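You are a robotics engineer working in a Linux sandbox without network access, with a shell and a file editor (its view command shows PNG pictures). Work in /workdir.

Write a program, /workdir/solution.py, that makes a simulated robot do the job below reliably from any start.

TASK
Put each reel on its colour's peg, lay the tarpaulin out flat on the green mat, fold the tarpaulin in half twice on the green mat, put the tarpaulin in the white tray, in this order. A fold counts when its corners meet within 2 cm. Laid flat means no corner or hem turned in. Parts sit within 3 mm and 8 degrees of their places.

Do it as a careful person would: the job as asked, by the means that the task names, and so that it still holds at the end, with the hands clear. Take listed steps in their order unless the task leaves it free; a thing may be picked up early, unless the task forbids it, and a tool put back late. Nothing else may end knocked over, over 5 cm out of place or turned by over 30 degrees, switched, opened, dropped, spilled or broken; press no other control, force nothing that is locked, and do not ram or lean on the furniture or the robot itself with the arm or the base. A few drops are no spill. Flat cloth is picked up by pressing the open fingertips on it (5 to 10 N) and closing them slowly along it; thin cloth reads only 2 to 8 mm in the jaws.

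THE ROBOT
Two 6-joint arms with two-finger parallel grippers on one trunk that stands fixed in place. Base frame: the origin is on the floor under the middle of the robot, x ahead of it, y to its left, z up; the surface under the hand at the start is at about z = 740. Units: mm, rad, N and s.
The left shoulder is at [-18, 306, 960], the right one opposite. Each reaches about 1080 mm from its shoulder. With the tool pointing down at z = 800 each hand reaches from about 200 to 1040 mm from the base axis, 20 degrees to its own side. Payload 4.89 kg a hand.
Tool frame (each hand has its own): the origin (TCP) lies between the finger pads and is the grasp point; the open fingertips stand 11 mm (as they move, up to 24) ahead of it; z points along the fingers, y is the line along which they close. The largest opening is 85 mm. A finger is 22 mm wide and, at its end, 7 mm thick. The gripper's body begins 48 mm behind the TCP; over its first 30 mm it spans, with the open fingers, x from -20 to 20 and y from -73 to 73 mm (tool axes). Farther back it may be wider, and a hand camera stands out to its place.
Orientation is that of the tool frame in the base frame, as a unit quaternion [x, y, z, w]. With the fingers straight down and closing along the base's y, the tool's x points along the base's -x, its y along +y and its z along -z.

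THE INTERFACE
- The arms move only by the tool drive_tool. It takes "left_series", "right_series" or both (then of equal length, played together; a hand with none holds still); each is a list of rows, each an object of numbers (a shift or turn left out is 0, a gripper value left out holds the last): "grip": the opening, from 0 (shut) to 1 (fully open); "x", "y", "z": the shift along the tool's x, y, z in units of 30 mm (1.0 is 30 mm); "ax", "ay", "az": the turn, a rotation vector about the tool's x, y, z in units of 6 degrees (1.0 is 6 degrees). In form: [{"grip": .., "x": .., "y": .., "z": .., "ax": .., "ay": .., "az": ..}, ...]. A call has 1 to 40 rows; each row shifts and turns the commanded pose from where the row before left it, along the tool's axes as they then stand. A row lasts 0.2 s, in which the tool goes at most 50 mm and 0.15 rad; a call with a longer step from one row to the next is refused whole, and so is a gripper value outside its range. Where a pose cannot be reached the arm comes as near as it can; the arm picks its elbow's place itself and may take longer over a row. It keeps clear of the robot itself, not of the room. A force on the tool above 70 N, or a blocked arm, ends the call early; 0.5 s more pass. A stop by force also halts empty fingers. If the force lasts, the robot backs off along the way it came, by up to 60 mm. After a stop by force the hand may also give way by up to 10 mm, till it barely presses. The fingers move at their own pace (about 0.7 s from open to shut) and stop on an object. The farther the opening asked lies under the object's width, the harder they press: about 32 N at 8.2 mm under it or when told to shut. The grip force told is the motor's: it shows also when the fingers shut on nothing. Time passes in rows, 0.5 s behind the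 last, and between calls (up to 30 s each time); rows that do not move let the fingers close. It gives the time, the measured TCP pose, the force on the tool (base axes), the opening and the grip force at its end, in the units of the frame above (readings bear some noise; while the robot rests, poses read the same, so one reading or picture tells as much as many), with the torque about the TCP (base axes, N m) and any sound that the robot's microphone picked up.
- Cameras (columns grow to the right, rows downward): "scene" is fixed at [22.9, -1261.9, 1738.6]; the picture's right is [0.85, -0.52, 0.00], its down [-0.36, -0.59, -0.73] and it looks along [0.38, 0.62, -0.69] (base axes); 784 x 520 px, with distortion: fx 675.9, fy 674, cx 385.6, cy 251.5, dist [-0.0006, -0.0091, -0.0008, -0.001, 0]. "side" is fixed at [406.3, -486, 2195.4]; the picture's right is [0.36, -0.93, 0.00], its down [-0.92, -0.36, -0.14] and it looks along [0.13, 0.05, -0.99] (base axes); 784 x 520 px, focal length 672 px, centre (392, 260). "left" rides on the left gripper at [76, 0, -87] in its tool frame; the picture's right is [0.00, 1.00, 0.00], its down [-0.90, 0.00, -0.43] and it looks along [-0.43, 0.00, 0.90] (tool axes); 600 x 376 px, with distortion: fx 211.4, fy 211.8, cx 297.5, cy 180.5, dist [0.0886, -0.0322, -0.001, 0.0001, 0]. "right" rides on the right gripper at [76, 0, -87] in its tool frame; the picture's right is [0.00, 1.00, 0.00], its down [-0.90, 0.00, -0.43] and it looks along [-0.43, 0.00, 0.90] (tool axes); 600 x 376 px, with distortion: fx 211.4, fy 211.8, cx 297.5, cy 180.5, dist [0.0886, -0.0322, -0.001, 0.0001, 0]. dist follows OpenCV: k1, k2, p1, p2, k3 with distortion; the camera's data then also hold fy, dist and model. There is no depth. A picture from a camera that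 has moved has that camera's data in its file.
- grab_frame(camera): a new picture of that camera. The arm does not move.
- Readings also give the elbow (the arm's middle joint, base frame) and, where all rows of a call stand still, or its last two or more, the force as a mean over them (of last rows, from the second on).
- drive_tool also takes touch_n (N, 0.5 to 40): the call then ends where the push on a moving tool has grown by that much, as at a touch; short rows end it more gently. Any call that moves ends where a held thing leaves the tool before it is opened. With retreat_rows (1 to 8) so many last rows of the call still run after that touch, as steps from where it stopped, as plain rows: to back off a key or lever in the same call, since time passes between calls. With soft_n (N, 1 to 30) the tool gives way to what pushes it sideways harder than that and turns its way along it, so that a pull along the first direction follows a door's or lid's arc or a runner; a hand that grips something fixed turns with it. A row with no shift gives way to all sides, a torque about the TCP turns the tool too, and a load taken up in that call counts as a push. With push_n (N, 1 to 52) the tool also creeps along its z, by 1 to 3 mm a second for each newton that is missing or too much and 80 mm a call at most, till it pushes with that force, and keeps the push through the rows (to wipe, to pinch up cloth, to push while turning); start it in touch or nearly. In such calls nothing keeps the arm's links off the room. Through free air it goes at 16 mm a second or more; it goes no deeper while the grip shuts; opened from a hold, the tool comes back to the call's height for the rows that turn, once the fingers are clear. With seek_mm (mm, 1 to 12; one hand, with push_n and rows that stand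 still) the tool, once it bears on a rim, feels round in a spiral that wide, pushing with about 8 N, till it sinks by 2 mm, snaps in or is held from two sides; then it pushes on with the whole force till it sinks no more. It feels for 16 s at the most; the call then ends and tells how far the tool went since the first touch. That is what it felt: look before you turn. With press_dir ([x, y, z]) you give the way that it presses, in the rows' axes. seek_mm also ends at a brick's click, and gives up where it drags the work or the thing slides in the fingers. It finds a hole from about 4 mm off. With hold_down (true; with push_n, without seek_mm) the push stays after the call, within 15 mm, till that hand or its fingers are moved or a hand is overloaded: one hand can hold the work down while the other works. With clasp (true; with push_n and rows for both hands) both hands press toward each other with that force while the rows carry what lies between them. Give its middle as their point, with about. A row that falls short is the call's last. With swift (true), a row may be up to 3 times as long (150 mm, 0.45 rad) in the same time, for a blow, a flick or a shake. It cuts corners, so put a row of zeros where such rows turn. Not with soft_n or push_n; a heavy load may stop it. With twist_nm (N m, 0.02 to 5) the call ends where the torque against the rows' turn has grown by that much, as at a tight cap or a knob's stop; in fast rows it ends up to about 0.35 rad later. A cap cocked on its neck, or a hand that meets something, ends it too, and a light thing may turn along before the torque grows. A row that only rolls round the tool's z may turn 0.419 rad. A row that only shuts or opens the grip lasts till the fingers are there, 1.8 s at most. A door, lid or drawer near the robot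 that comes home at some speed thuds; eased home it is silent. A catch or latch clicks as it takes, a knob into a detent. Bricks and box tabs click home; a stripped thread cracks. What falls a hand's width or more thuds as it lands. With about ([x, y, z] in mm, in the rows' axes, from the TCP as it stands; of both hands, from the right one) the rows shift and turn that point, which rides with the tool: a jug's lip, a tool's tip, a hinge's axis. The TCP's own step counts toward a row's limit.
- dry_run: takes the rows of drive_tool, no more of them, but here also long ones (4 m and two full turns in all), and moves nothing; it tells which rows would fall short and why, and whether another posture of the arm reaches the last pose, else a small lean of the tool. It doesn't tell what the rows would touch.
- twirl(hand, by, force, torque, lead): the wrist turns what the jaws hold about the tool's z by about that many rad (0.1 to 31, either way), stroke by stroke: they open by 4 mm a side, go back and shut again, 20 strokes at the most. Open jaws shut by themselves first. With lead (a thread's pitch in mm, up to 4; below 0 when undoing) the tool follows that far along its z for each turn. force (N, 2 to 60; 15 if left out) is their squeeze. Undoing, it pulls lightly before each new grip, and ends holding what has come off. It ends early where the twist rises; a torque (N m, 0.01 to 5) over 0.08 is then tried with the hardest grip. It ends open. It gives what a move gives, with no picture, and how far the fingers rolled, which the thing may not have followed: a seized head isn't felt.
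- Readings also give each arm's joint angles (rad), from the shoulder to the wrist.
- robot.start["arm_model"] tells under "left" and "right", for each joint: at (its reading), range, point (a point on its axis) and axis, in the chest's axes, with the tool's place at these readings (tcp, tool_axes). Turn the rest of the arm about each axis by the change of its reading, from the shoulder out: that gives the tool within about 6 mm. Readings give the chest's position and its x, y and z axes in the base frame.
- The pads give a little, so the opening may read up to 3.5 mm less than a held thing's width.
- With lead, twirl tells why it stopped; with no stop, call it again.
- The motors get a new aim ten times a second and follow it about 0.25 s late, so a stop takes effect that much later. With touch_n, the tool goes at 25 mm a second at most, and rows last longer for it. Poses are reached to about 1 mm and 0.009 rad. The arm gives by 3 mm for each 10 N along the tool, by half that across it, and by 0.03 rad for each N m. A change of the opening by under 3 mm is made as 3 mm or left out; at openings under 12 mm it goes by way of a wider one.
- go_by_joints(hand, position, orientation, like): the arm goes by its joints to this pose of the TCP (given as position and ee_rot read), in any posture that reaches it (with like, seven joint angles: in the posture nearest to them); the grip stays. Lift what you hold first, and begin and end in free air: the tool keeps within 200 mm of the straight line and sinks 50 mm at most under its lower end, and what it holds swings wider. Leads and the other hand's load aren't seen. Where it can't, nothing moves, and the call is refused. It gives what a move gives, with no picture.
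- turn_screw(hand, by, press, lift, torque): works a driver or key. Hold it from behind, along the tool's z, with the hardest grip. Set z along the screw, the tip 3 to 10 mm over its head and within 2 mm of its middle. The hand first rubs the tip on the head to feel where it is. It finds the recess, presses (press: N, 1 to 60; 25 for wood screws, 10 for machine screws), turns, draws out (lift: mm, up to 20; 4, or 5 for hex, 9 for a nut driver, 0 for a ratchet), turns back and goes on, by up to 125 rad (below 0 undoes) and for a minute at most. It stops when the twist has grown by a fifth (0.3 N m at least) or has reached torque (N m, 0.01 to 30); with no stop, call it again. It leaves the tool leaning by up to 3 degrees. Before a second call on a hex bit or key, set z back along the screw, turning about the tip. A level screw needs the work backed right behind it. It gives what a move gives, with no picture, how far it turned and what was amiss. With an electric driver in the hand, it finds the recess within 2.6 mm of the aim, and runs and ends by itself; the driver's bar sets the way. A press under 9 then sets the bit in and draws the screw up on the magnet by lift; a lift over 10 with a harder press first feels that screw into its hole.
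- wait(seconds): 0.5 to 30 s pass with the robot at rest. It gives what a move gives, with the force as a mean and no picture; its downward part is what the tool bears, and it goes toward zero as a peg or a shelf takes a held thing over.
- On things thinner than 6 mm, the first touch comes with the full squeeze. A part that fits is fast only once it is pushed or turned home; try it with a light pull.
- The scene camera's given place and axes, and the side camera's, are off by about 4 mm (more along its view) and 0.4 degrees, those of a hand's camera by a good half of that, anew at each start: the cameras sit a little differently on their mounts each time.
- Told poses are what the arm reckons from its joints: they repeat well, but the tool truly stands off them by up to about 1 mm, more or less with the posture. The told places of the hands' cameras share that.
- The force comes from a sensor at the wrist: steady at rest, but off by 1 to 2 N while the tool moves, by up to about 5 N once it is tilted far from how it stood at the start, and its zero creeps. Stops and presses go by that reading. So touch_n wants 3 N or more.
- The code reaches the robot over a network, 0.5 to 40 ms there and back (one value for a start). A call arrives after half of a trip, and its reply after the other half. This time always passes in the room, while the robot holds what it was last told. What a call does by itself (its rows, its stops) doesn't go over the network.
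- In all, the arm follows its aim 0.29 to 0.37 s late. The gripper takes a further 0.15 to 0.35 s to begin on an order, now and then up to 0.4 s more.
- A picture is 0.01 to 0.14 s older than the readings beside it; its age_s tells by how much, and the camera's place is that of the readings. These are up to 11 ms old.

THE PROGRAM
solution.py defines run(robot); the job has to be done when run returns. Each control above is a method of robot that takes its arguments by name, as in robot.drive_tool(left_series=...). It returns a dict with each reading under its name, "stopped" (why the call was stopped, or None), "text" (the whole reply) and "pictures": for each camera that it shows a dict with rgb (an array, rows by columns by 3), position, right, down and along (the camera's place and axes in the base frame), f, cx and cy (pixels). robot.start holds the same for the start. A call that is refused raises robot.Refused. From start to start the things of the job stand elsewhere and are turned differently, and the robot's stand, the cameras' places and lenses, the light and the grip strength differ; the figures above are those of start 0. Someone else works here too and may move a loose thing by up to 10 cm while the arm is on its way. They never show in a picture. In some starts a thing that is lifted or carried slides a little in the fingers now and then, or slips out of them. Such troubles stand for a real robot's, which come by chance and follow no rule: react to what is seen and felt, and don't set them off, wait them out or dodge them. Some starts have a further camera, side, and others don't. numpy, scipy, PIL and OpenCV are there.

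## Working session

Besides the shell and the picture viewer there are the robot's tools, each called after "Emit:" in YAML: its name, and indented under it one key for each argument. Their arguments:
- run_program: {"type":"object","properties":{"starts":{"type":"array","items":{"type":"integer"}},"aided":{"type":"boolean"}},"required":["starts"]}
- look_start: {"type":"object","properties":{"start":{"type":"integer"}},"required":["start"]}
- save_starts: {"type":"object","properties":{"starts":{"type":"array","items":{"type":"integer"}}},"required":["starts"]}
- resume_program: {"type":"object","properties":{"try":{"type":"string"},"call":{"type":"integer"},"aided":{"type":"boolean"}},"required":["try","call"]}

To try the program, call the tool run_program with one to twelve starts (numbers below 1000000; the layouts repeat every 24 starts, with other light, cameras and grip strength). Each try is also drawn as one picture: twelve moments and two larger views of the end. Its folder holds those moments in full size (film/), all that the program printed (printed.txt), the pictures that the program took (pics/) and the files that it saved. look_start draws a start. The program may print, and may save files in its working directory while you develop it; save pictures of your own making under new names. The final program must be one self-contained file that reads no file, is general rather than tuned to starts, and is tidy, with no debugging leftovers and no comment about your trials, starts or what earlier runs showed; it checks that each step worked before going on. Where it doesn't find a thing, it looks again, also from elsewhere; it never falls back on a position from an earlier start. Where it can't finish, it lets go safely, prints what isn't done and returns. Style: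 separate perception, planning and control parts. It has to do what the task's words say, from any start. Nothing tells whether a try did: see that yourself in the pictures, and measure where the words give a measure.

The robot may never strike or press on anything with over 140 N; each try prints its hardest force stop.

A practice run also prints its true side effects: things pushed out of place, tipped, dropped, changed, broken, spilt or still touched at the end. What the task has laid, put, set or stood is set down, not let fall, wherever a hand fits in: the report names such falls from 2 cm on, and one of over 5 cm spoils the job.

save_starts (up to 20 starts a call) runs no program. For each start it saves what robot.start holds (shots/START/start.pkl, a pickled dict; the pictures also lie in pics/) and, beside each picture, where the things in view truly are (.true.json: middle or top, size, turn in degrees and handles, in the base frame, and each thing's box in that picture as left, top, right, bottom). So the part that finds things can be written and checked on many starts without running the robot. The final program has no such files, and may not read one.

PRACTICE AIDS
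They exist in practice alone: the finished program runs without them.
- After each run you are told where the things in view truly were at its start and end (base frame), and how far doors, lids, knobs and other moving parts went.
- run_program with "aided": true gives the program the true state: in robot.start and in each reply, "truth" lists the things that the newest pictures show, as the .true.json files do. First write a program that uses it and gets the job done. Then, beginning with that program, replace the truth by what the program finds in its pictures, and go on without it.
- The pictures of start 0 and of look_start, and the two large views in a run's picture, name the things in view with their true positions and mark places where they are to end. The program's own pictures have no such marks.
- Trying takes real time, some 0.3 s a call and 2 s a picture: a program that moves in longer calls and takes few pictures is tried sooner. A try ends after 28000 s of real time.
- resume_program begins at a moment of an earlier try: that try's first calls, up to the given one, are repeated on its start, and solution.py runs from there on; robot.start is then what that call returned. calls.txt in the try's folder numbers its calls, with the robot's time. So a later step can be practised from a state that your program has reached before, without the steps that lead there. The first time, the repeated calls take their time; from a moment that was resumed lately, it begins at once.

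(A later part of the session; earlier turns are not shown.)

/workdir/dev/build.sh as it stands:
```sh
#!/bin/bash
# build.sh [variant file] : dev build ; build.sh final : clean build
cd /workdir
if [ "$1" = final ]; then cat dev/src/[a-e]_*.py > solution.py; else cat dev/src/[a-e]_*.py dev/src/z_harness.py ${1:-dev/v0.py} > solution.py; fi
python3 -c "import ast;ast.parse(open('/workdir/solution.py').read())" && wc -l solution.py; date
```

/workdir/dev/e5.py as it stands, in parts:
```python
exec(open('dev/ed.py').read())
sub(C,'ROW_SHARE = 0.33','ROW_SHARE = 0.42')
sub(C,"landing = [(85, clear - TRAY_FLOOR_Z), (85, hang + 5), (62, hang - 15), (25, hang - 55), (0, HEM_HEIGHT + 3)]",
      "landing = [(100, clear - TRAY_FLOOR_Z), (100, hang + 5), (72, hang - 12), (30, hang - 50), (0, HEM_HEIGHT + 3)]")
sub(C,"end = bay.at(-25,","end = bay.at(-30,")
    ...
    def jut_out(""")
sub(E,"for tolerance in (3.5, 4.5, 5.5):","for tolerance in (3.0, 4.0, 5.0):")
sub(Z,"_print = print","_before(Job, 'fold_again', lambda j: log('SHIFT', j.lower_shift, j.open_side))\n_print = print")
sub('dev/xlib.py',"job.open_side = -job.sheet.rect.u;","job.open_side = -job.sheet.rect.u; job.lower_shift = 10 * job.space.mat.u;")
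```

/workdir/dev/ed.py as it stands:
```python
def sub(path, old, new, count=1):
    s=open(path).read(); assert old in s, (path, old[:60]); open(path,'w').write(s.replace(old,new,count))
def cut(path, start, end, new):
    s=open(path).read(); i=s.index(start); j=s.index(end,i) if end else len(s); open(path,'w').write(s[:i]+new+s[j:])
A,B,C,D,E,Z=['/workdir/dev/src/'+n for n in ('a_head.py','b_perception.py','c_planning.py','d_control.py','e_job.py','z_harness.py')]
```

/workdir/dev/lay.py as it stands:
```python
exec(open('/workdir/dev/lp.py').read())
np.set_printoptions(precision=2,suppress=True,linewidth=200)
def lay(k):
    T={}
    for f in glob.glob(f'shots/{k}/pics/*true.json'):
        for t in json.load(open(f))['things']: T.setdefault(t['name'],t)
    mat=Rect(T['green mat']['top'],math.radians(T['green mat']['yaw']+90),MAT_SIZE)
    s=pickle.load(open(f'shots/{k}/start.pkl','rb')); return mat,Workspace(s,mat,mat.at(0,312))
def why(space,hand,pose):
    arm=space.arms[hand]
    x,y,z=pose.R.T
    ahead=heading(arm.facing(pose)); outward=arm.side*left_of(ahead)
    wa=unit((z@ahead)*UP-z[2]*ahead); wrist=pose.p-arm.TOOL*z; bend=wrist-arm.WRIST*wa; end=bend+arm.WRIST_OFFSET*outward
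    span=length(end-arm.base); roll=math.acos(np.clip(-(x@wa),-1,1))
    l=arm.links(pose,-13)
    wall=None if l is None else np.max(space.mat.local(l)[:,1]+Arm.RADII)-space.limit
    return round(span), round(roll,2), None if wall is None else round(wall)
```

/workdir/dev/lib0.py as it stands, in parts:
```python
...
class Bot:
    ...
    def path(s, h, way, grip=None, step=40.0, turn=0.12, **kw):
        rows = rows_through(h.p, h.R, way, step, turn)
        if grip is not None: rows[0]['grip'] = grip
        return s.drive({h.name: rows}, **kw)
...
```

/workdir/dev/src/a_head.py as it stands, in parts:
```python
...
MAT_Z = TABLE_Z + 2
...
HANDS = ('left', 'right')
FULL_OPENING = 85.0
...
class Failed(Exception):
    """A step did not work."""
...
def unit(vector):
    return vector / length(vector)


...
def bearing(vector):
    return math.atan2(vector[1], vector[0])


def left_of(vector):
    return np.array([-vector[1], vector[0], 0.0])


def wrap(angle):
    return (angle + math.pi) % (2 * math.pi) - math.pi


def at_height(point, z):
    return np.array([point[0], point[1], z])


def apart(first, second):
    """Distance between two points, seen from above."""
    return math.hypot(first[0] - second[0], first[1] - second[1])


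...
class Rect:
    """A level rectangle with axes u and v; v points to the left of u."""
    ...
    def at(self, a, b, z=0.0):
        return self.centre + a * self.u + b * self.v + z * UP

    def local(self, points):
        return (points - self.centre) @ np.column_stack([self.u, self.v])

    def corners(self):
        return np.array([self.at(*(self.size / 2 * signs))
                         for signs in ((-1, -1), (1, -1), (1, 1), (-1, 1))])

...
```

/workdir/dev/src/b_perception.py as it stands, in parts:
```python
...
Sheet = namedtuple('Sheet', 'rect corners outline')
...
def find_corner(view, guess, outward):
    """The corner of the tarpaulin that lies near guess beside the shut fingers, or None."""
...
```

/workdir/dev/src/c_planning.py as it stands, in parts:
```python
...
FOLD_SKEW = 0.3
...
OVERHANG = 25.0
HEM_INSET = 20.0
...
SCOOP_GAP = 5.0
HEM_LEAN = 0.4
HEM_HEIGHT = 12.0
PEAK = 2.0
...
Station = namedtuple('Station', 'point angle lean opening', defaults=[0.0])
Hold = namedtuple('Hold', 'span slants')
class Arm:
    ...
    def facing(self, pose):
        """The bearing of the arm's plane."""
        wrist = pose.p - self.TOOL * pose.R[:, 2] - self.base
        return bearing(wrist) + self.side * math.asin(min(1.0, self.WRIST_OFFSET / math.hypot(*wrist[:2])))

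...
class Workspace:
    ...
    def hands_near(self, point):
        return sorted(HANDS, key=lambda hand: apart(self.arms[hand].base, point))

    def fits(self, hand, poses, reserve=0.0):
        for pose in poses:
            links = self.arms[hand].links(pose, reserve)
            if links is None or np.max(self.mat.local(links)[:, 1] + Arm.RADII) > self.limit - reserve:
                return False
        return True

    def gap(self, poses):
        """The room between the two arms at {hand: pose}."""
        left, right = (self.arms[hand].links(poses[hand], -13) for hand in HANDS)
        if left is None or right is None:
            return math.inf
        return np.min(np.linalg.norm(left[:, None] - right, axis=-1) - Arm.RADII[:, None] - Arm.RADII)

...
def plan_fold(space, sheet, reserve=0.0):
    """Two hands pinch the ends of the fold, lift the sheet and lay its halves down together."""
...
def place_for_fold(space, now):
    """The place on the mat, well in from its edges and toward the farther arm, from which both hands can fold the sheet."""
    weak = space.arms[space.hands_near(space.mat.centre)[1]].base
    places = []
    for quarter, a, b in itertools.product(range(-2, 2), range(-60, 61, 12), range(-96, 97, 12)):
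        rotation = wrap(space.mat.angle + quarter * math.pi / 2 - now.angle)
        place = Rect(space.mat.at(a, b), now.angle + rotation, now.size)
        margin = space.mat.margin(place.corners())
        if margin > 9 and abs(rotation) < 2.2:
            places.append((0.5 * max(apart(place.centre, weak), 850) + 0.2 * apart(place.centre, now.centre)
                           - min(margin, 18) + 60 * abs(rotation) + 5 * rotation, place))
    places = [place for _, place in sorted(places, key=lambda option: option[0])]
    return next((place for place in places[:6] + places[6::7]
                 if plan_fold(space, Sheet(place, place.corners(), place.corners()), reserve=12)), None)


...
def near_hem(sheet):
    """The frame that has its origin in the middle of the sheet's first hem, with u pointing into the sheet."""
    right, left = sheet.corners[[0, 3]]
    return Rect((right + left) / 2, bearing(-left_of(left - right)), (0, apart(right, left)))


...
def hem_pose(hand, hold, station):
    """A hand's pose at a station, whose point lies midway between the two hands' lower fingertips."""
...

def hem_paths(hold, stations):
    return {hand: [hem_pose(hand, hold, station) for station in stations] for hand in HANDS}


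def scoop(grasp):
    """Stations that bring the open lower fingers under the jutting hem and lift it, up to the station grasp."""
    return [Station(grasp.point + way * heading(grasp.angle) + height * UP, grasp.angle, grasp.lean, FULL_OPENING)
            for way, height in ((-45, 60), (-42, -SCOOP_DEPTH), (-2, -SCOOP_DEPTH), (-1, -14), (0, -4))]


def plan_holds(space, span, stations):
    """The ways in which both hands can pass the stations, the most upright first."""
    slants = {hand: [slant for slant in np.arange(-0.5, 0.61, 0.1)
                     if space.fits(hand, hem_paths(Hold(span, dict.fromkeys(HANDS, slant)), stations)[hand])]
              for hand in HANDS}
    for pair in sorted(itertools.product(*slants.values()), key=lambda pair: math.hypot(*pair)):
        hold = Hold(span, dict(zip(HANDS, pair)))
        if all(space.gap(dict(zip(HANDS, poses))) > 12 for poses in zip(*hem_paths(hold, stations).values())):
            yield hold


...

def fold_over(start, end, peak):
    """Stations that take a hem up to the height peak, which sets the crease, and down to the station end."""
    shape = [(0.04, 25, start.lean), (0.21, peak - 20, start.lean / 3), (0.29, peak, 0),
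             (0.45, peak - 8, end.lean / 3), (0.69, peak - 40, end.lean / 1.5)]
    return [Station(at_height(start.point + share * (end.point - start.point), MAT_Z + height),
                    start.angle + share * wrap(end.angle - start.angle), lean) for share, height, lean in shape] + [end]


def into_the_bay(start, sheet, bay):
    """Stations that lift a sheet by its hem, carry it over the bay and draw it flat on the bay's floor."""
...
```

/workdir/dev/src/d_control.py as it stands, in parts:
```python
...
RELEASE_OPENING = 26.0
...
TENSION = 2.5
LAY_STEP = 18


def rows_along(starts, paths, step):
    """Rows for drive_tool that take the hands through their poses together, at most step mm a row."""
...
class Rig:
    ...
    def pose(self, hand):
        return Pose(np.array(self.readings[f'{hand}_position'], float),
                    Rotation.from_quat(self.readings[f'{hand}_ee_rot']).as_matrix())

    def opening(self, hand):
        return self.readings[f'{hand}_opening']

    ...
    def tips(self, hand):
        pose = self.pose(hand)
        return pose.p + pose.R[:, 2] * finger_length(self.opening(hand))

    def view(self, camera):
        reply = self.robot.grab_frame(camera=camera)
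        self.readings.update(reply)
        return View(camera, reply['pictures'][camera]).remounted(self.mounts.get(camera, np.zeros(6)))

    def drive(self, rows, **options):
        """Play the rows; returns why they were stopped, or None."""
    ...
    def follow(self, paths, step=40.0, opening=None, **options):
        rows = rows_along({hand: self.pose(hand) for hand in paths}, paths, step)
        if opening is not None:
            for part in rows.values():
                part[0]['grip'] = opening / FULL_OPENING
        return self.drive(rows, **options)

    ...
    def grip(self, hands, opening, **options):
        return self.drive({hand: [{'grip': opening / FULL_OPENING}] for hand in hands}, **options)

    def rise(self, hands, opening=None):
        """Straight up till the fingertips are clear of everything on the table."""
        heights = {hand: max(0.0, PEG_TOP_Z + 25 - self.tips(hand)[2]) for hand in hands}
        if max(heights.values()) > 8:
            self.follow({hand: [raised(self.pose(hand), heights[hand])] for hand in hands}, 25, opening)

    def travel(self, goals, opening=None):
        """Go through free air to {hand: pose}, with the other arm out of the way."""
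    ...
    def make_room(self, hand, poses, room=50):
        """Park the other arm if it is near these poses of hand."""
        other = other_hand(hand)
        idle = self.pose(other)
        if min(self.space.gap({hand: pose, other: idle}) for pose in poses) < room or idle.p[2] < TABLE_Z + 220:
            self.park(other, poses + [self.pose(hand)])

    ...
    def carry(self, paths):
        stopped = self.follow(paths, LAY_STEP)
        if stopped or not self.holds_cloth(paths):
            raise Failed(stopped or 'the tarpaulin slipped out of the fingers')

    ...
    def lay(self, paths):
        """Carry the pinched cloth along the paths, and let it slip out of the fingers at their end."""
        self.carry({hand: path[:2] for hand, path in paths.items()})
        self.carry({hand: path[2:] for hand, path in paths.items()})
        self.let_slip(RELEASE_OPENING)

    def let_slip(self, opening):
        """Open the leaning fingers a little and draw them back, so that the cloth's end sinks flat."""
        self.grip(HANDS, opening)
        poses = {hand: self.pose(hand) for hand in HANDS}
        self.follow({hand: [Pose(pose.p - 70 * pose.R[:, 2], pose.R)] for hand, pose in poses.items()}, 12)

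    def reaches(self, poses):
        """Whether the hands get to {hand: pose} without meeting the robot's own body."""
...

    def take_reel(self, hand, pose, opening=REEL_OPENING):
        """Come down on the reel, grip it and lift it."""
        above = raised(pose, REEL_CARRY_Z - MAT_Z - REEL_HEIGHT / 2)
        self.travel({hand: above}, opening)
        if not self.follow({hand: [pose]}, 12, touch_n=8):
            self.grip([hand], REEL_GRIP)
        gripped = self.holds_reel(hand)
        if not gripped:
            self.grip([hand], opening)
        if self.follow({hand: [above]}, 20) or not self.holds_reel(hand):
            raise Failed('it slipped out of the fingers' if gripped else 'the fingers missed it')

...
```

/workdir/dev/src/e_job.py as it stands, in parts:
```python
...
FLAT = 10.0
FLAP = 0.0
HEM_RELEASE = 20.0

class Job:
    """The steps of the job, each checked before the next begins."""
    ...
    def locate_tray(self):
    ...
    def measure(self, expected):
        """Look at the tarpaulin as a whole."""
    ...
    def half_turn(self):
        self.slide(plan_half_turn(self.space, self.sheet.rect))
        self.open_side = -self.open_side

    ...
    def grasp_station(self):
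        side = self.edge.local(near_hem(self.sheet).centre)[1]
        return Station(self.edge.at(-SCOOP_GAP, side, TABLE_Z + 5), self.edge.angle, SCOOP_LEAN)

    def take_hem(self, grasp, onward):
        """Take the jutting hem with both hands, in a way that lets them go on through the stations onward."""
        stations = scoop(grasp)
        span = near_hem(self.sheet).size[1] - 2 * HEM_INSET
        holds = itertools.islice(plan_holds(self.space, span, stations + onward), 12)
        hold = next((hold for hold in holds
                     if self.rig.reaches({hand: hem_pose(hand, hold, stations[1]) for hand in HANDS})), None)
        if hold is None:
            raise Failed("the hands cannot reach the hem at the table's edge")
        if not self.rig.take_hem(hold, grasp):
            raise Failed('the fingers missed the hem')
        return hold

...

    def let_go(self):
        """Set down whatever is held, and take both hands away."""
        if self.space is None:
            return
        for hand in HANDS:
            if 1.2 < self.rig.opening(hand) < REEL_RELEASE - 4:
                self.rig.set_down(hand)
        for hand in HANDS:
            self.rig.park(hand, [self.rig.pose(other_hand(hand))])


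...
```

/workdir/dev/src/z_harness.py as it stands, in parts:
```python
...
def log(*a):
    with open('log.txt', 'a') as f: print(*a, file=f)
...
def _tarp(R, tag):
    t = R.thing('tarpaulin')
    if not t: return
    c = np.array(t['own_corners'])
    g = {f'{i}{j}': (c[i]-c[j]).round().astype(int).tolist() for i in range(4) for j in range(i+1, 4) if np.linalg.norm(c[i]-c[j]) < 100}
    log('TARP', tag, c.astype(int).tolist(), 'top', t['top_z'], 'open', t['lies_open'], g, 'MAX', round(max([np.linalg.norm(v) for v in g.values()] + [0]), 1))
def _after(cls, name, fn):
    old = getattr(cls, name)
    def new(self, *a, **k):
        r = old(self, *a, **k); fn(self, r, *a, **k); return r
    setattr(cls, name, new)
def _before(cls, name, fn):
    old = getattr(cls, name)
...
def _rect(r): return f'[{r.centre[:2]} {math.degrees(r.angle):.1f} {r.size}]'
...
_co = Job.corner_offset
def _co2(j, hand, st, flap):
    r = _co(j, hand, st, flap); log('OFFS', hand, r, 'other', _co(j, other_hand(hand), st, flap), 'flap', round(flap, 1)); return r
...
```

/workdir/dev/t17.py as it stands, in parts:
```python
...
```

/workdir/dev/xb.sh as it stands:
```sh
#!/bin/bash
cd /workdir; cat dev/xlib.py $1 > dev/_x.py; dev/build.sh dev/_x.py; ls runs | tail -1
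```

```bash
cd /workdir; cp -r dev/src dev/src_ctx6; cat > /tmp/e1.py <<'EOF'
exec(open('/workdir/dev/ed.py').read())
cut(C,'def hem_paths(','def scoop(','''def hem_paths(hold, stations):
    return {hand: [hem_pose(hand, hold, station) for station in stations] for hand in hold.slants}


''')
cut(C,'def plan_holds(','def fold_over(','''def closing(start, grasp):
    """Stations that shut the jaws while the lower fingertips keep nearly still."""
    return [Station(grasp.point + share * (start.point - grasp.point), grasp.angle, grasp.lean, share * start.opening)
            for share in np.linspace(1, 0, 11)]


def plan_holds(space, hands, span, stations):
    """The ways in which the hands can pass the stations, the most upright first."""
    slants = [[slant for slant in np.arange(-0.5, 0.71, 0.1)
               if space.fits(hand, hem_paths(Hold(span, {hand: slant}), stations)[hand])] for hand in hands]
    for choice in sorted(itertools.product(*slants), key=lambda choice: math.hypot(*choice)):
        hold = Hold(span, dict(zip(hands, choice)))
        if len(hands) == 1 or all(space.gap(dict(zip(hands, poses))) > 12
                                  for poses in zip(*hem_paths(hold, stations).values())):
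            yield hold


def plan_landing(sheet, side):
    """Where the near hem is to fall in the second fold, and how far off it then leaves the loose corners at side.

    A skewed sheet cannot meet at both sides, so the misfit is shared out, sparing the loose corners.
    """
    hem, near, far = near_hem(sheet), sheet.corners[[0, 3]], sheet.corners[[1, 2]]
    axis = bearing((far - near).sum(0))
    skew = wrap(axis - bearing(-left_of(near[1] - near[0] + far[1] - far[0])))
    ahead, aside = offset = skew * np.array([22 * side, 27])
    corner = Rect(far[(side + 1) // 2], 2 * (axis - FOLD_SKEW * skew) - hem.angle, hem.size)
    return Rect(corner.at(-ahead, -aside - side * (hem.size[1] / 2 - HEM_BULGE)), corner.angle, hem.size), offset


''')
sub(C,'ROW_SHARE = 0.42\nOWN_SHARE = 0.7\n','')
sub(C,'HEM_LEAN = 0.4\n','HEM_BULGE = 3.0\nHEM_LEANS = (0.4, 0.3, 0.2)\n')
sub(C,'''    return next((place for place in places[:6] + places[6::7]
                 if plan_fold(space, Sheet(place, place.corners(), place.corners()), reserve=12)), None)''',
'''    return next((place for reserve in (12, 4) for place in places[:6] + places[6::7]
                 if plan_fold(space, Sheet(place, place.corners(), place.corners()), reserve)), None)''')
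sub(C,'range(-60, 61, 12), range(-96, 97, 12)','range(-60, 61, 6), range(-96, 97, 12)')

sub(D,'''        self.let_slip(RELEASE_OPENING)

    def let_slip(self, opening):''','''        self.let_slip(HANDS, RELEASE_OPENING)

    def let_slip(self, hands, opening):''')
sub(D,'''        self.grip(HANDS, opening)
        poses = {hand: self.pose(hand) for hand in HANDS}''','''        self.grip(hands, opening)
        poses = {hand: self.pose(hand) for hand in hands}''')
cut(D,'    def take_hem(','    def take_reel(','''    def take_hem(self, hold, grasp, layers):
        """Scoop up the hem that juts out over the table's edge; returns whether all layers are held, else lets go."""
        stations = scoop(grasp)
        self.rise(HANDS)
        self.travel({hand: path[0] for hand, path in hem_paths(hold, stations).items()}, FULL_OPENING)
        for part, step in ((stations[1:3], 15), (stations[3:], 8)):
            stopped = self.follow(hem_paths(hold, part), step)
            if stopped:
                raise Failed(stopped)
        jaws = closing(stations[-1], grasp)
        self.work_jaws(hold, jaws[1:])
        if all(self.opening(hand) > layers * LAYER_READING for hand in hold.slants):
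            return True
        self.work_jaws(hold, jaws[-2::-1])
        self.follow(hem_paths(hold, stations[-2::-1]), 15)
        return False

    def work_jaws(self, hold, stations):
        rows = rows_along({hand: self.pose(hand) for hand in hold.slants}, hem_paths(hold, stations), 20)
        for part in rows.values():
            for row, station in zip(part, stations):
                row['grip'] = station.opening / FULL_OPENING
            part += [{'x': 0.0}] * 2
        self.drive(rows)

''')
sub(D,'LAY_STEP = 18\n','LAY_STEP = 18\nLAYER_READING = 0.83\n')

cut(E,'    def take_hem(','    def let_go(','''    def find_hold(self, hands, grasp, onward):
        """A way for the hands to take the jutting hem and to go on through the stations onward, or None."""
        stations = scoop(grasp)
        span = near_hem(self.sheet).size[1] - 2 * HEM_INSET if len(hands) > 1 else 0.0
        holds = itertools.islice(plan_holds(self.space, hands, span, stations + onward), 12)
        return next((hold for hold in holds
                     if self.rig.reaches({hand: hem_pose(hand, hold, stations[1]) for hand in hands})), None)

    def take_hem(self, hold, grasp, onward):
        if hold is None:
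            raise Failed("the hands cannot reach the hem at the table's edge")
        if len(hold.slants) == 1:
            self.rig.make_room(*next(iter(hem_paths(hold, scoop(grasp) + onward).items())))
        if not self.rig.take_hem(hold, grasp, 2 ** self.folds_done):
            raise Failed('the fingers missed the hem')

    def fold_again(self):
        if self.lower_shift @ self.space.mat.u > 2:
            self.half_turn()
        self.jut_out([OVERHANG] * 2)
        rig, grasp, hem = self.rig, self.grasp_station(), near_hem(self.sheet)
        side = 1 if self.open_side @ hem.v > 0 else -1
        flap = -self.edge.local(hem.centre)[0]
        far, wanted = plan_landing(self.sheet, side)
        peak = apart(far.centre, hem.centre) / 2 - flap + PEAK
        for lean in HEM_LEANS:
            end = Station(far.at(-flap, 0, MAT_Z + HEM_HEIGHT), far.angle, -lean)
            hold = self.find_hold(FOLD_HANDS, grasp, fold_over(grasp, end, peak + 10))
            if hold:
                break
        self.take_hem(hold, grasp, fold_over(grasp, end, peak))
        rig.carry(hem_paths(hold, fold_over(grasp, end, peak)))
        for tolerance in (4.0, 5.0, 6.0) if len(hold.slants) > 1 else ():
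            offset = self.corner_offset(side, end, flap)
            if offset is None or np.all(abs(offset - wanted) < tolerance):
                break
            ahead, aside = offset - wanted
            end = end._replace(point=end.point + ahead * far.u + aside * far.v)
            peak += 0.6 * ahead
            stations = fold_over(grasp, end, peak)
            rig.carry(hem_paths(hold, stations[-2:2:-1] + stations[2:]))
        rig.let_slip(hold.slants, HEM_RELEASE)
        self.folds_done = 2
        half = self.sheet.rect.size[0] / 2
        self.measure(Rect(end.point + (flap - half / 2) * far.u, far.angle, (half, hem.size[1])))

    def corner_offset(self, side, station, flap):
        """How far the lower corner lies from where the held one will fall, in the station's axes; None if unseen."""
        frame, hand = Rect(station.point, station.angle, (0, 0)), 'left' if side > 0 else 'right'
        landing = at_height(self.rig.tips(hand) + flap * frame.u + side * (HEM_INSET - HEM_BULGE) * frame.v, MAT_Z + 2)
        corner = find_corner(self.rig.view(hand), landing, unit(frame.u + side * frame.v))
        return None if corner is None else frame.local(corner) - frame.local(landing)

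    def stow(self):
        self.half_turn()
        self.jut_out([OVERHANG + 7, OVERHANG] if self.open_side @ self.edge.v > 0 else [OVERHANG, OVERHANG + 7])
        self.locate_tray()
        rig, grasp = self.rig, self.grasp_station()
        bay = self.tray.bay.facing(self.edge.u)
        stations = into_the_bay(grasp, self.sheet, bay)
        hold = self.find_hold(STOW_HANDS, grasp, stations) or self.find_hold(self.space.hands_near(bay.centre)[:1], grasp, stations)
        self.take_hem(hold, grasp, stations)
        rig.carry(hem_paths(hold, stations[:4]))
        rig.carry(hem_paths(hold, stations[4:]))
        rig.let_slip(hold.slants, HEM_RELEASE - 4)
        self.measure(Rect(bay.centre, bay.angle, self.sheet.rect.size))

''')
sub(E,'FLAP = 0.0\n','FOLD_HANDS = STOW_HANDS = HANDS\n')
cut(Z,'def _co2','_before(Job, \'fold_again\'','''def _co2(j, side, st, flap):
    r = _co(j, side, st, flap); log('OFFS', side, r, 'other', _co(j, -side, st, flap), 'flap', round(flap, 1), 'lean', st.lean); return r
Job.corner_offset = _co2
_pl = plan_landing
def plan_landing(sheet, side):
    r = _pl(sheet, side); log('WANT', r[1], _rect(r[0])); return r
_after(Rig, 'take_hem', lambda rig, r, hold, g, n: log('HOLD', r, round(hold.span), {k: round(v, 1) for k, v in hold.slants.items()}, 'open', [rig.opening(h) for h in HANDS]))
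''')
EOF
python3 /tmp/e1.py && cat > dev/x7.py <<'E'
PARENT = '016'
DEFAULTS = {}
PARAMS = {28: {'STOW_HANDS': ('right',)}, 29: {'FOLD_HANDS': ('right',), 'STOW_HANDS': ('right',)}}
def _cs(rig, r, paths):
    rig.view('scene'); _tarp(rig.robot, 'carry')
_after(Rig, 'carry', _cs)
def experiment(job):
    job.fold_again()
    job.stow()
E
dev/xb.sh dev/x7.py; time python3 dev/t17.py | grep -v margin
```

```text
1845 solution.py
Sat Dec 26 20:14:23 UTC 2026
027_start9
0 [ 636. -438.] -45; 1 [760. 190.] 0; 2 [710. 240.] 0; 3 [710. 240.] 0; 4 [710. 290.] 0; 5 [660. 290.] 0; 6 [760. 240.] 0; 7 [760. 190.] 0; 8 [560. 140.] 0; 9 [710. 140.] 0; 10 [710. 190.] 0; 11 [810. 240.] 0; 12 [710. 240.] 0; 13 [660. 190.] 0; 14 [560. 140.] 0; 15 [710. 240.] 0; 16 [710. 140.] 0; 17 [660. 290.] 0; 18 [710. 140.] 0; 19 [560. 140.] 0; 20 [710. 190.] 0; 21 [710. 190.] 0; 22 [660. 190.] 0; 23 [810. 240.] 0; 
11 (array([-18., -12.]), 0.0)
6 (array([-12.,   0.]), 0.0)
0 (array([-18.,  12.]), 0.0)
4 (array([-12.,   0.]), 0.0)
real	0m6.039s
user	0m6.168s
sys	0m0.056s
```

Emit:
resume_program:
  try: "016_start4"
  call: 121
  aided: true

```text
start 4: the program ran to its end; ended at 334 s after 66 calls; force stops 0; side effects: none; picture: runs/028_start4/film.png
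truly, at the start (base frame, mm): red strap reel middle [800.0, 205.0, 755.0], turned 14.0 degrees; yellow strap reel middle [726.0, 212.0, 755.0], turned -153.0 degrees; green strap reel middle [841.0, 105.0, 755.0], turned 78.0 degrees; black strap reel middle [631.0, 281.0, 755.0], turned 128.0 degrees; tarpaulin middle [714.0, 602.0, 741.0], its own corners [[901.0, 741.0, 738.0], [541.0, 741.0, 739.0], [532.0, 471.0, 744.0], [893.0, 472.0, 743.0]], 100% lying open; green mat top [710.0, 290.0, 742.0], turned -90.0 degrees; white tray top [753.0, -45.0, 745.0], turned -90.0 degrees; white tray middle [715.0, -45.0, 758.0], turned -90.0 degrees; spare servo middle [632.0, -205.0, 750.0], turned -82.0 degrees; bearing packet middle [740.0, -205.0, 749.0], turned -96.0 degrees; spares box left front ear middle [625.0, -287.0, 741.0], turned to -0.0 degrees (shut 90.0, open 0.0); spares box left side middle [714.0, -287.0, 741.0], turned to -0.0 degrees (shut 90.0, open 0.0); spares box left back ear middle [802.0, -287.0, 741.0], turned to 0.0 degrees (shut 90.0, open 0.0); spares box front wall middle [625.0, -400.0, 741.0], turned to -0.0 degrees (shut 90.0, open 0.0); spares box wall top middle [595.0, -400.0, 741.0], turned to -0.0 degrees (shut 90.0, open 0.0); spares box inner wall middle [566.0, -400.0, 741.0], turned to -0.0 degrees (shut 90.0, open 0.0)
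truly, at the end (base frame, mm): red strap reel middle [590.0, 29.0, 758.0], turned 15.0 degrees; yellow strap reel middle [590.0, -20.0, 758.0], turned 162.0 degrees; green strap reel middle [590.0, -69.0, 758.0], turned 74.0 degrees; black strap reel middle [590.0, -118.0, 758.0], turned 126.0 degrees; tarpaulin middle [767.0, -42.0, 756.0], its own corners [[704.0, 18.0, 746.0], [714.0, 12.0, 746.0], [708.0, -10.0, 746.0], [728.0, -29.0, 746.0]], 24% lying open; green mat top [710.0, 290.0, 742.0], turned -90.0 degrees; white tray top [753.0, -45.0, 745.0], turned -90.0 degrees; white tray middle [715.0, -45.0, 758.0], turned -90.0 degrees; bearing packet middle [740.0, -205.0, 749.0], turned -96.0 degrees; spare servo middle [632.0, -205.0, 750.0], turned -82.0 degrees; spares box left back ear middle [802.0, -287.0, 741.0], turned to 0.0 degrees (shut 90.0, open 0.0); spares box left side middle [714.0, -287.0, 741.0], turned to -0.0 degrees (shut 90.0, open 0.0); spares box left lid wing middle [892.0, -297.0, 741.0], turned to 0.0 degrees (shut 90.0, open 0.0); spares box left front ear middle [625.0, -287.0, 741.0], turned to -0.0 degrees (shut 90.0, open 0.0); spares box back wall middle [803.0, -400.0, 741.0], turned to -0.0 degrees (shut 90.0, open 0.0); spares box inner wall middle [566.0, -400.0, 741.0], turned to -0.0 degrees (shut 90.0, open 0.0)
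truly, parts that move: spares box left front ear turns from 90 (shut) to 0 (open) degrees: -0 at the start, -0 to -0 on the way, -0 at the end; spares box left side turns from 90 (shut) to 0 (open) degrees: -0 at the start, -0 to -0 on the way, -0 at the end; spares box left back ear turns from 90 (shut) to 0 (open) degrees: 0 at the start, 0 to 0 on the way, 0 at the end; spares box front wall turns from 90 (shut) to 0 (open) degrees: -0 at the start, -0 to -0 on the way, -0 at the end; spares box wall top turns from 90 (shut) to 0 (open) degrees: -0 at the start, -0 to -0 on the way, -0 at the end; spares box inner wall turns from 90 (shut) to 0 (open) degrees: -0 at the start, -0 to -0 on the way, -0 at the end; spares box left lid wing turns from 90 (shut) to 0 (open) degrees: 0 at the start, 0 to 0 on the way, 0 at the end; spares box back wall turns from 90 (shut) to 0 (open) degrees: -0 at the start, -0 to -0 on the way, -0 at the end
```

Emit:
resume_program:
  try: "016_start4"
  call: 121
  aided: true

```text
start 4: the program ran to its end; ended at 329 s after 60 calls; force stops 0; side effects: none; picture: runs/029_start4/film.png
truly, at the start (base frame, mm): red strap reel middle [800.0, 205.0, 755.0], turned 14.0 degrees; yellow strap reel middle [726.0, 212.0, 755.0], turned -153.0 degrees; green strap reel middle [841.0, 105.0, 755.0], turned 78.0 degrees; black strap reel middle [631.0, 281.0, 755.0], turned 128.0 degrees; tarpaulin middle [714.0, 602.0, 741.0], its own corners [[901.0, 741.0, 738.0], [541.0, 741.0, 739.0], [532.0, 471.0, 744.0], [893.0, 472.0, 743.0]], 100% lying open; green mat top [710.0, 290.0, 742.0], turned -90.0 degrees; white tray top [753.0, -45.0, 745.0], turned -90.0 degrees; white tray middle [715.0, -45.0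, 758.0], turned -90.0 degrees; spare servo middle [632.0, -205.0, 750.0], turned -82.0 degrees; bearing packet middle [740.0, -205.0, 749.0], turned -96.0 degrees; spares box left front ear middle [625.0, -287.0, 741.0], turned to -0.0 degrees (shut 90.0, open 0.0); spares box left side middle [714.0, -287.0, 741.0], turned to -0.0 degrees (shut 90.0, open 0.0); spares box left back ear middle [802.0, -287.0, 741.0], turned to 0.0 degrees (shut 90.0, open 0.0); spares box front wall middle [625.0, -400.0, 741.0], turned to -0.0 degrees (shut 90.0, open 0.0); spares box wall top middle [595.0, -400.0, 741.0], turned to -0.0 degrees (shut 90.0, open 0.0); spares box inner wall middle [566.0, -400.0, 741.0], turned to -0.0 degrees (shut 90.0, open 0.0)
truly, at the end (base frame, mm): red strap reel middle [590.0, 29.0, 758.0], turned 15.0 degrees; yellow strap reel middle [590.0, -20.0, 758.0], turned 162.0 degrees; green strap reel middle [590.0, -69.0, 758.0], turned 74.0 degrees; black strap reel middle [590.0, -118.0, 758.0], turned 126.0 degrees; tarpaulin middle [766.0, -46.0, 757.0], its own corners [[710.0, 12.0, 746.0], [717.0, 4.0, 746.0], [700.0, -23.0, 746.0], [730.0, -59.0, 746.0]], 23% lying open; green mat top [710.0, 290.0, 742.0], turned -90.0 degrees; white tray top [753.0, -45.0, 745.0], turned -90.0 degrees; white tray middle [715.0, -45.0, 758.0], turned -90.0 degrees; bearing packet middle [740.0, -205.0, 749.0], turned -96.0 degrees; spare servo middle [632.0, -205.0, 750.0], turned -82.0 degrees; spares box left back ear middle [802.0, -287.0, 741.0], turned to 0.0 degrees (shut 90.0, open 0.0); spares box left side middle [714.0, -287.0, 741.0], turned to -0.0 degrees (shut 90.0, open 0.0); spares box left lid wing middle [892.0, -297.0, 741.0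], turned to 0.0 degrees (shut 90.0, open 0.0); spares box left front ear middle [625.0, -287.0, 741.0], turned to -0.0 degrees (shut 90.0, open 0.0); spares box back wall middle [803.0, -400.0, 741.0], turned to -0.0 degrees (shut 90.0, open 0.0); spares box inner wall middle [566.0, -400.0, 741.0], turned to -0.0 degrees (shut 90.0, open 0.0)
truly, parts that move: spares box left front ear turns from 90 (shut) to 0 (open) degrees: -0 at the start, -0 to -0 on the way, -0 at the end; spares box left side turns from 90 (shut) to 0 (open) degrees: -0 at the start, -0 to -0 on the way, -0 at the end; spares box left back ear turns from 90 (shut) to 0 (open) degrees: 0 at the start, 0 to 0 on the way, 0 at the end; spares box front wall turns from 90 (shut) to 0 (open) degrees: -0 at the start, -0 to -0 on the way, -0 at the end; spares box wall top turns from 90 (shut) to 0 (open) degrees: -0 at the start, -0 to -0 on the way, -0 at the end; spares box inner wall turns from 90 (shut) to 0 (open) degrees: -0 at the start, -0 to -0 on the way, -0 at the end; spares box left lid wing turns from 90 (shut) to 0 (open) degrees: 0 at the start, 0 to 0 on the way, 0 at the end; spares box back wall turns from 90 (shut) to 0 (open) degrees: -0 at the start, -0 to -0 on the way, -0 at the end
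```

```bash
cd /workdir; cat > dev/lg.sh <<'E'
#!/bin/bash
for d in /workdir/runs/$1*; do grep -E "^(${P:-LAYOUT|TARP f[12]|OFFS|WANT|HOLD|PRINT|CRASH|END})" $d/log.txt | sed -e 's/np.float64//g; s/array//g; s/ exp \[\[[^]]*\][^]]*\]\]//; s/ top \([0-9.]*\) open [0-9.]* {.*} MAX/ top \1 MAX/; s/ true .*span/ span/; s/, /,/g' | cut -c1-${2:-200}; grep STOP $d/log.txt | grep -v touch_n | cut -c1-300; done
E
for r in 028 029; do P="LAYOUT|TARP (f2|carry)|SHEET 2|OFFS|WANT|HOLD|PRINT|CRASH" dev/lg.sh $r; ls runs/$r*/pics | grep png | tr '\n' ' '; done
```

```text
LAYOUT 4 {'STOW_HANDS': ('right',)} 20:15:05
WANT [-1.3  1.6] [[744.9 204.1] 6.6 [  0.  172.2]]
HOLD True 132 {'left': (-0.0),'right': (0.4)} open [2.6,2.6]
TARP carry [[740,116,774],[737,119,765],[758,122,749],[750,124,743]] top 774.0 MAX 33.5
OFFS -1 [2.7 7. ] other [16.2 13.1] flap 23.7 lean -0.4
TARP carry [[743,122,774],[740,125,765],[757,122,749],[748,124,743]] top 774.0 MAX 31.5
OFFS -1 [-2.5  1.6] other [17.1  8. ] flap 23.7 lean -0.4
SHEET 2 [[691.8 203.1] 4.9 [135.1 185.3]] [[632,101],[764,120],[754,301],[618,290]]
TARP f2 [[764,121,749],[762,126,747],[764,121,745],[754,123,743]] top 762.0 MAX 11.8
SHEET 2 [[691.8 199.8] -178.3 [138.2 179.4]] [[756,292],[622,287],[624,109],[766,112]]
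TARP f2 [[623,287,748],[626,282,747],[624,287,745],[634,285,743]] top 762.0 MAX 12.2
SHEET 2 [[546.  188.1] 1.6 [127.1 178.3]] [[487,99],[611,99],[608,279],[477,275]]
TARP f2 [[476,280,737],[478,274,735],[477,279,733],[487,277,735]] top 762.0 MAX 11.6
HOLD True 0 {'right': (-0.0)} open [84.8,4.0]
TARP carry [[772,25,906],[777,20,900],[762,15,896],[758,-15,878]] top 930.0 MAX 50.8
TARP carry [[706,16,746],[714,12,746],[708,-10,746],[728,-29,746]] top 776.0 MAX 50.1
SHEET 2 [[770.5 -45.5] -0.4 [122.5 163. ]] [[714,-120],[827,-135],[837,42],[704,30]]
TARP f2 [[704,18,746],[714,12,746],[708,-10,746],[728,-29,746]] top 773.0 MAX 52.8
151_left.png 159_left.png 161_left.png 169_left.png 178_scene.png 179_right.png 180_left.png 182_scene.png 183_right.png 184_left.png 189_left.png 197_left.png 205_left.png 207_left.png 216_scene.png 218_scene.png 223_left.png LAYOUT 4 {'FOLD_HANDS': ('right',),'STOW_HANDS': ('right',)} 20:23:51
WANT [-1.4  1.8] [[744.4 205.6] 7.8 [  0.  173.2]]
HOLD True 0 {'right': (0.6)} open [84.8,2.3]
TARP carry [[753,121,760],[747,124,754],[760,127,745],[752,130,743]] top 768.0 MAX 19.3
SHEET 2 [[694.3 202.8] 3.4 [131.8 190.5]] [[634,102],[763,113],[757,303],[623,293]]
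TARP f2 [[760,115,748],[754,119,746],[767,124,745],[759,126,743]] top 764.0 MAX 14.0
SHEET 2 [[696.5 201. ] -179.9 [138.1 190.2]] [[765,298],[631,294],[624,105],[766,107]]
TARP f2 [[634,294,747],[640,289,746],[628,285,745],[636,283,743]] top 763.0 MAX 12.7
SHEET 2 [[546.3 199.3] 0.5 [128.8 184.8]] [[484,110],[610,104],[611,296],[480,288]]
TARP f2 [[481,292,740],[486,287,741],[475,283,733],[484,280,733]] top 763.0 MAX 14.2
HOLD True 0 {'right': (-0.0)} open [85.1,4.0]
TARP carry [[765,6,899],[768,-11,890],[761,-15,897],[766,-24,887]] top 930.0 MAX 32.3
TARP carry [[710,12,746],[717,4,746],[699,-24,746],[730,-59,746]] top 783.0 MAX 73.8
SHEET 2 [[768.2 -46.4] 3.7 [117.7 169. ]] [[712,-127],[836,-135],[818,49],[707,27]]
TARP f2 [[710,12,746],[717,4,746],[700,-23,746],[730,-59,746]] top 779.0 MAX 73.8
151_left.png 159_left.png 161_left.png 169_left.png 178_scene.png 183_left.png 192_left.png 199_left.png 201_left.png 211_scene.png 213_scene.png 218_left.png 
```

```bash
cd /workdir; cat dev/mont.py; python3 dev/mont.py 029_start4 3 520 178 183 192 211 213 218
```

```text
#!/usr/bin/env python3
import sys,glob,os,cv2,numpy as np
# mont.py run cols width idx... (indices into the sorted picture list, negative from the end)
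d=glob.glob(f'/workdir/runs/{sys.argv[1]}*')[0]; cols=int(sys.argv[2]); w=int(sys.argv[3])
fs=sorted(glob.glob(d+'/pics/*.png'),key=lambda f:int(os.path.basename(f).split('_')[0]))
ims=[]
for i in sys.argv[4:]:
    f=fs[int(i)]; im=cv2.imread(f)
    if os.environ.get('C'): x,y,a,b=map(int,os.environ['C'].split(',')); im=im[y:b,x:a]
    h=ims[0].shape[0] if ims else int(w*im.shape[0]/im.shape[1])
    im=cv2.resize(im,(w,h),interpolation=cv2.INTER_CUBIC); cv2.putText(im,os.path.basename(f)[:-4],(4,14),0,0.45,(0,0,255),1); ims.append(im)
while len(ims)%cols: ims.append(ims[0]*0)
cv2.imwrite('/workdir/dev/o.jpg',np.vstack([np.hstack(ims[i:i+cols]) for i in range(0,len(ims),cols)]),[1,90])Traceback (most recent call last):
  File "/workdir/dev/mont.py", line 8, in <module>
    f=fs[int(i)]; im=cv2.imread(f)
      ~~^^^^^^^^
IndexError: list index out of range
```

View /workdir/dev/o.jpg

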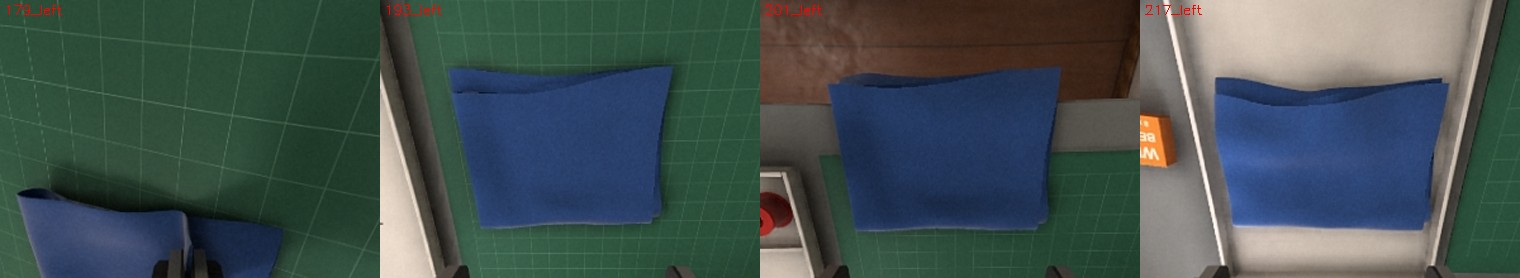

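```bash
cd /workdir; sed -i "s/    f=fs\[int(i)\]; im/    f=next((g for g in fs if int(os.path.basename(g).split('_')[0])==int(i[1:])),None) if i[0]=='n' else fs[int(i)]; im/" dev/mont.py; python3 dev/mont.py 029_start4 3 520 n178 n183 n192 n211 n213 n218
```

```text
(no output)
```

View /workdir/dev/o.jpg

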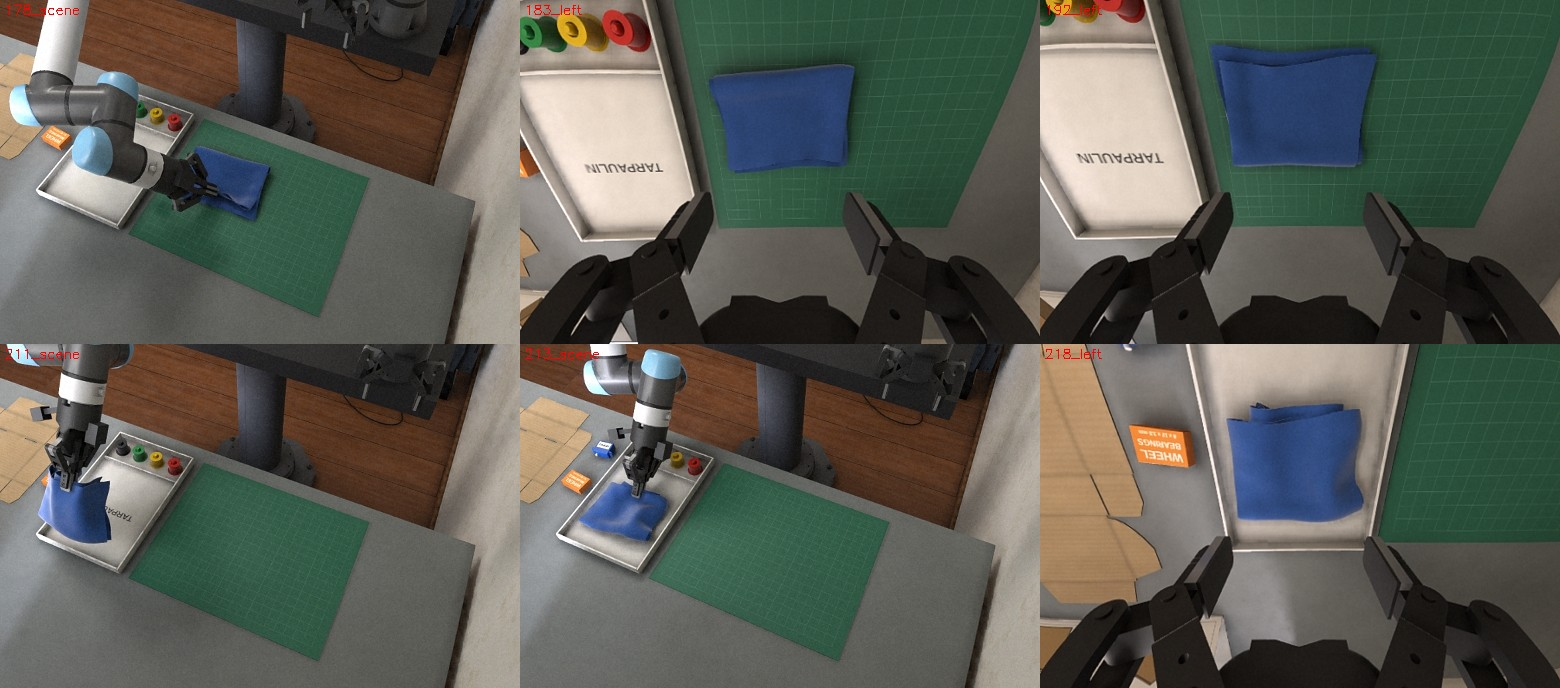

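```bash
cd /workdir; ls dev/x*.py; for r in 019 020 021 022 023 024 025 026; do echo == $r; grep -E "^(LAYOUT|TARP)" runs/$r*/log.txt | sed -e 's/ top \([0-9.]*\) open [0-9.]* {.*} MAX/ top \1 MAX/; s/, /,/g' | cut -c1-130 | awk 'NR==1 || !/TARP f1/' | tail -5; done; grep -n "crease" dev/x*.py | head
```

```text
dev/x1.py
dev/x2.py
dev/x3.py
dev/x4.py
dev/x5.py
dev/x6.py
dev/x7.py
dev/xlib.py
== 019
TARP pressed [[842,267,743],[832,264,745],[563,271,745],[571,268,743]] top 758.0 MAX 10.6
TARP pinched [[813,268,743],[811,262,759],[568,274,745],[576,270,743]] top 759.0 MAX 17.2
TARP down [[665,275,756],[649,276,766],[594,276,746],[604,271,743]] top 766.0 MAX 71.7
TARP open [[657,270,768],[634,268,775],[591,277,748],[600,272,743]] top 775.0 MAX 69.3
TARP f2 [[646,274,760],[622,273,755],[588,277,746],[597,272,743]] top 766.0 MAX 59.7
== 020
LAYOUT 4 {} 18:59:44
== 021
LAYOUT 4 {} 19:01:16
== 022
TARP shut [[750,279,743],[740,276,745],[480,263,767],[487,263,755]] top 767.0 MAX 13.9
TARP down [[749,281,743],[740,277,745],[714,266,776],[708,265,766]] top 776.0 MAX 50.4
TARP down [[750,280,743],[740,277,745],[716,266,776],[710,266,766]] top 776.0 MAX 49.4
TARP open [[750,280,743],[740,276,745],[727,263,766],[718,263,759]] top 767.0 MAX 39.6
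TARP f2 [[750,280,743],[740,276,745],[733,266,747],[720,265,749]] top 764.0 MAX 34.1
== 023
TARP f2 [[474,120,733],[484,123,738],[477,121,739],[491,121,747]] top 763.0 MAX 22.0
TARP f2 [[476,121,728],[483,124,737],[477,121,738],[490,122,746]] top 763.0 MAX 22.8
TARP carry [[790,-130,926],[795,-128,921],[791,-129,928],[800,-130,919]] top 929.0 MAX 12.8
TARP carry [[697,-132,782],[701,-130,776],[699,-131,784],[705,-132,772]] top 784.0 MAX 13.5
TARP f2 [[672,-131,746],[684,-130,748],[680,-132,749],[696,-133,754]] top 766.0 MAX 25.4
== 024
TARP f2 [[641,298,748],[645,292,747],[636,302,746],[644,299,743]] top 762.0 MAX 13.5
TARP f2 [[482,278,744],[486,273,743],[476,281,739],[486,279,736]] top 761.0 MAX 13.4
TARP carry [[803,38,928],[806,33,922],[799,41,929],[806,39,919]] top 931.0 MAX 12.7
TARP carry [[717,37,776],[720,32,771],[714,39,777],[721,38,768]] top 777.0 MAX 11.4
TARP f2 [[704,36,751],[709,30,750],[697,38,749],[708,36,746]] top 767.0 MAX 14.5
== 025
TARP f2 [[623,289,748],[627,284,747],[623,293,745],[632,291,743]] top 761.0 MAX 10.5
TARP f2 [[475,276,737],[478,270,736],[474,279,734],[484,277,734]] top 760.0 MAX 10.2
TARP f2 [[476,280,727],[478,274,727],[476,283,723],[484,280,727]] top 760.0 MAX 10.0
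TARP f2 [[477,283,718],[479,277,718],[478,286,713],[486,282,718]] top 760.0 MAX 10.3
TARP f2 [[480,278,701],[482,272,701],[482,280,696],[488,278,704]] top 760.0 MAX 10.2
== 026
LAYOUT 4 {} 19:41:12
TARP f2 [[762,119,749],[760,124,747],[763,120,746],[753,122,743]] top 762.0 MAX 11.2
TARP f2 [[623,285,749],[625,280,747],[623,284,746],[632,282,743]] top 762.0 MAX 11.2
TARP f2 [[476,282,737],[478,277,736],[476,281,734],[486,279,734]] top 762.0 MAX 10.9
TARP f2 [[701,47,750],[700,40,748],[697,42,746],[709,39,746]] top 770.0 MAX 12.4
```

```bash
cd /workdir; grep -n "" runs/028_start4/calls.txt | sed -n '148,162p' | cut -c1-150; tail -2 runs/028_start4/calls.txt | cut -c1-150; grep -E "grab|SHEET" runs/028_start4/log.txt | cut -c1-80 | sed -n 8,18p
```

```text
148:148 258.3 s drive_tool
149:149 258.3 s grab_frame
150:150 258.3 s grab_frame
151:151 258.3 s grab_frame
152:152 260.4 s drive_tool
153:153 262.2 s drive_tool
154:154 266.0 s drive_tool
155:155 269.0 s drive_tool
156:156 269.0 s grab_frame
157:157 272.1 s drive_tool
158:158 273.4 s drive_tool
159:159 274.6 s drive_tool
160:160 282.0 s drive_tool
161:161 283.2 s drive_tool
162:162 286.2 s drive_tool
186 333.9 s drive_tool
187 333.9 s grab_frame
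  #24 grab left
  #26 grab scene
  #27 grab right
  #28 grab left
  #33 grab left
SHEET 2 [[691.8 203.1] 4.9 [135.1 185.3]] exp [[680.  202.1] 6.6 [137.5 172.2]] 
  #40 grab left
SHEET 2 [[691.8 199.8] -178.3 [138.2 179.4]] exp [[691.8 203.1] 184.9 [135.1 185
  #47 grab left
SHEET 2 [[546.  188.1] 1.6 [127.1 178.3]] exp [[540.  190.5] -0.7 [138.2 179.4]]
  #49 grab left
```

```bash
cd /workdir; cat > dev/x8.py <<'E'
PARENT = '016'
DEFAULTS = {'MODE': 'crease', 'HS': ('right',), 'OFF': 0}
PARAMS = {30: {}, 31: {'MODE': 'hem', 'OFF': 50}}
def _cs(rig, r, paths):
    rig.view('scene'); _tarp(rig.robot, 'carry')
_after(Rig, 'carry', _cs)
def experiment(job):
    self = job
    job.folds_done = 2; job.measure(Rect((691.8, 203.1), math.radians(4.9), (135, 185)))
    job.open_side = -job.space.mat.v
    if MODE == 'hem':
        self.half_turn()
        self.jut_out([OVERHANG + 7, OVERHANG])
    else:
        self.jut_out([OVERHANG, OVERHANG])
    self.locate_tray()
    rig, grasp = self.rig, self.grasp_station()
    bay = self.tray.bay.facing(self.edge.u)
    stations = into_the_bay(grasp, self.sheet, bay)
    hold = self.find_hold(HS, grasp, stations)
    if len(HS) == 1: hold = hold._replace(span=-2 * OFF)
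    self.take_hem(hold, grasp, stations)
    rig.carry(hem_paths(hold, stations[:4]))
    rig.carry(hem_paths(hold, stations[4:]))
    rig.let_slip(hold.slants, HEM_RELEASE - 4)
    self.measure(Rect(bay.centre, bay.angle, self.sheet.rect.size))
E
dev/xb.sh dev/x8.py
```

```text
1862 solution.py
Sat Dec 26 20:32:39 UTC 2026
029_start4
```

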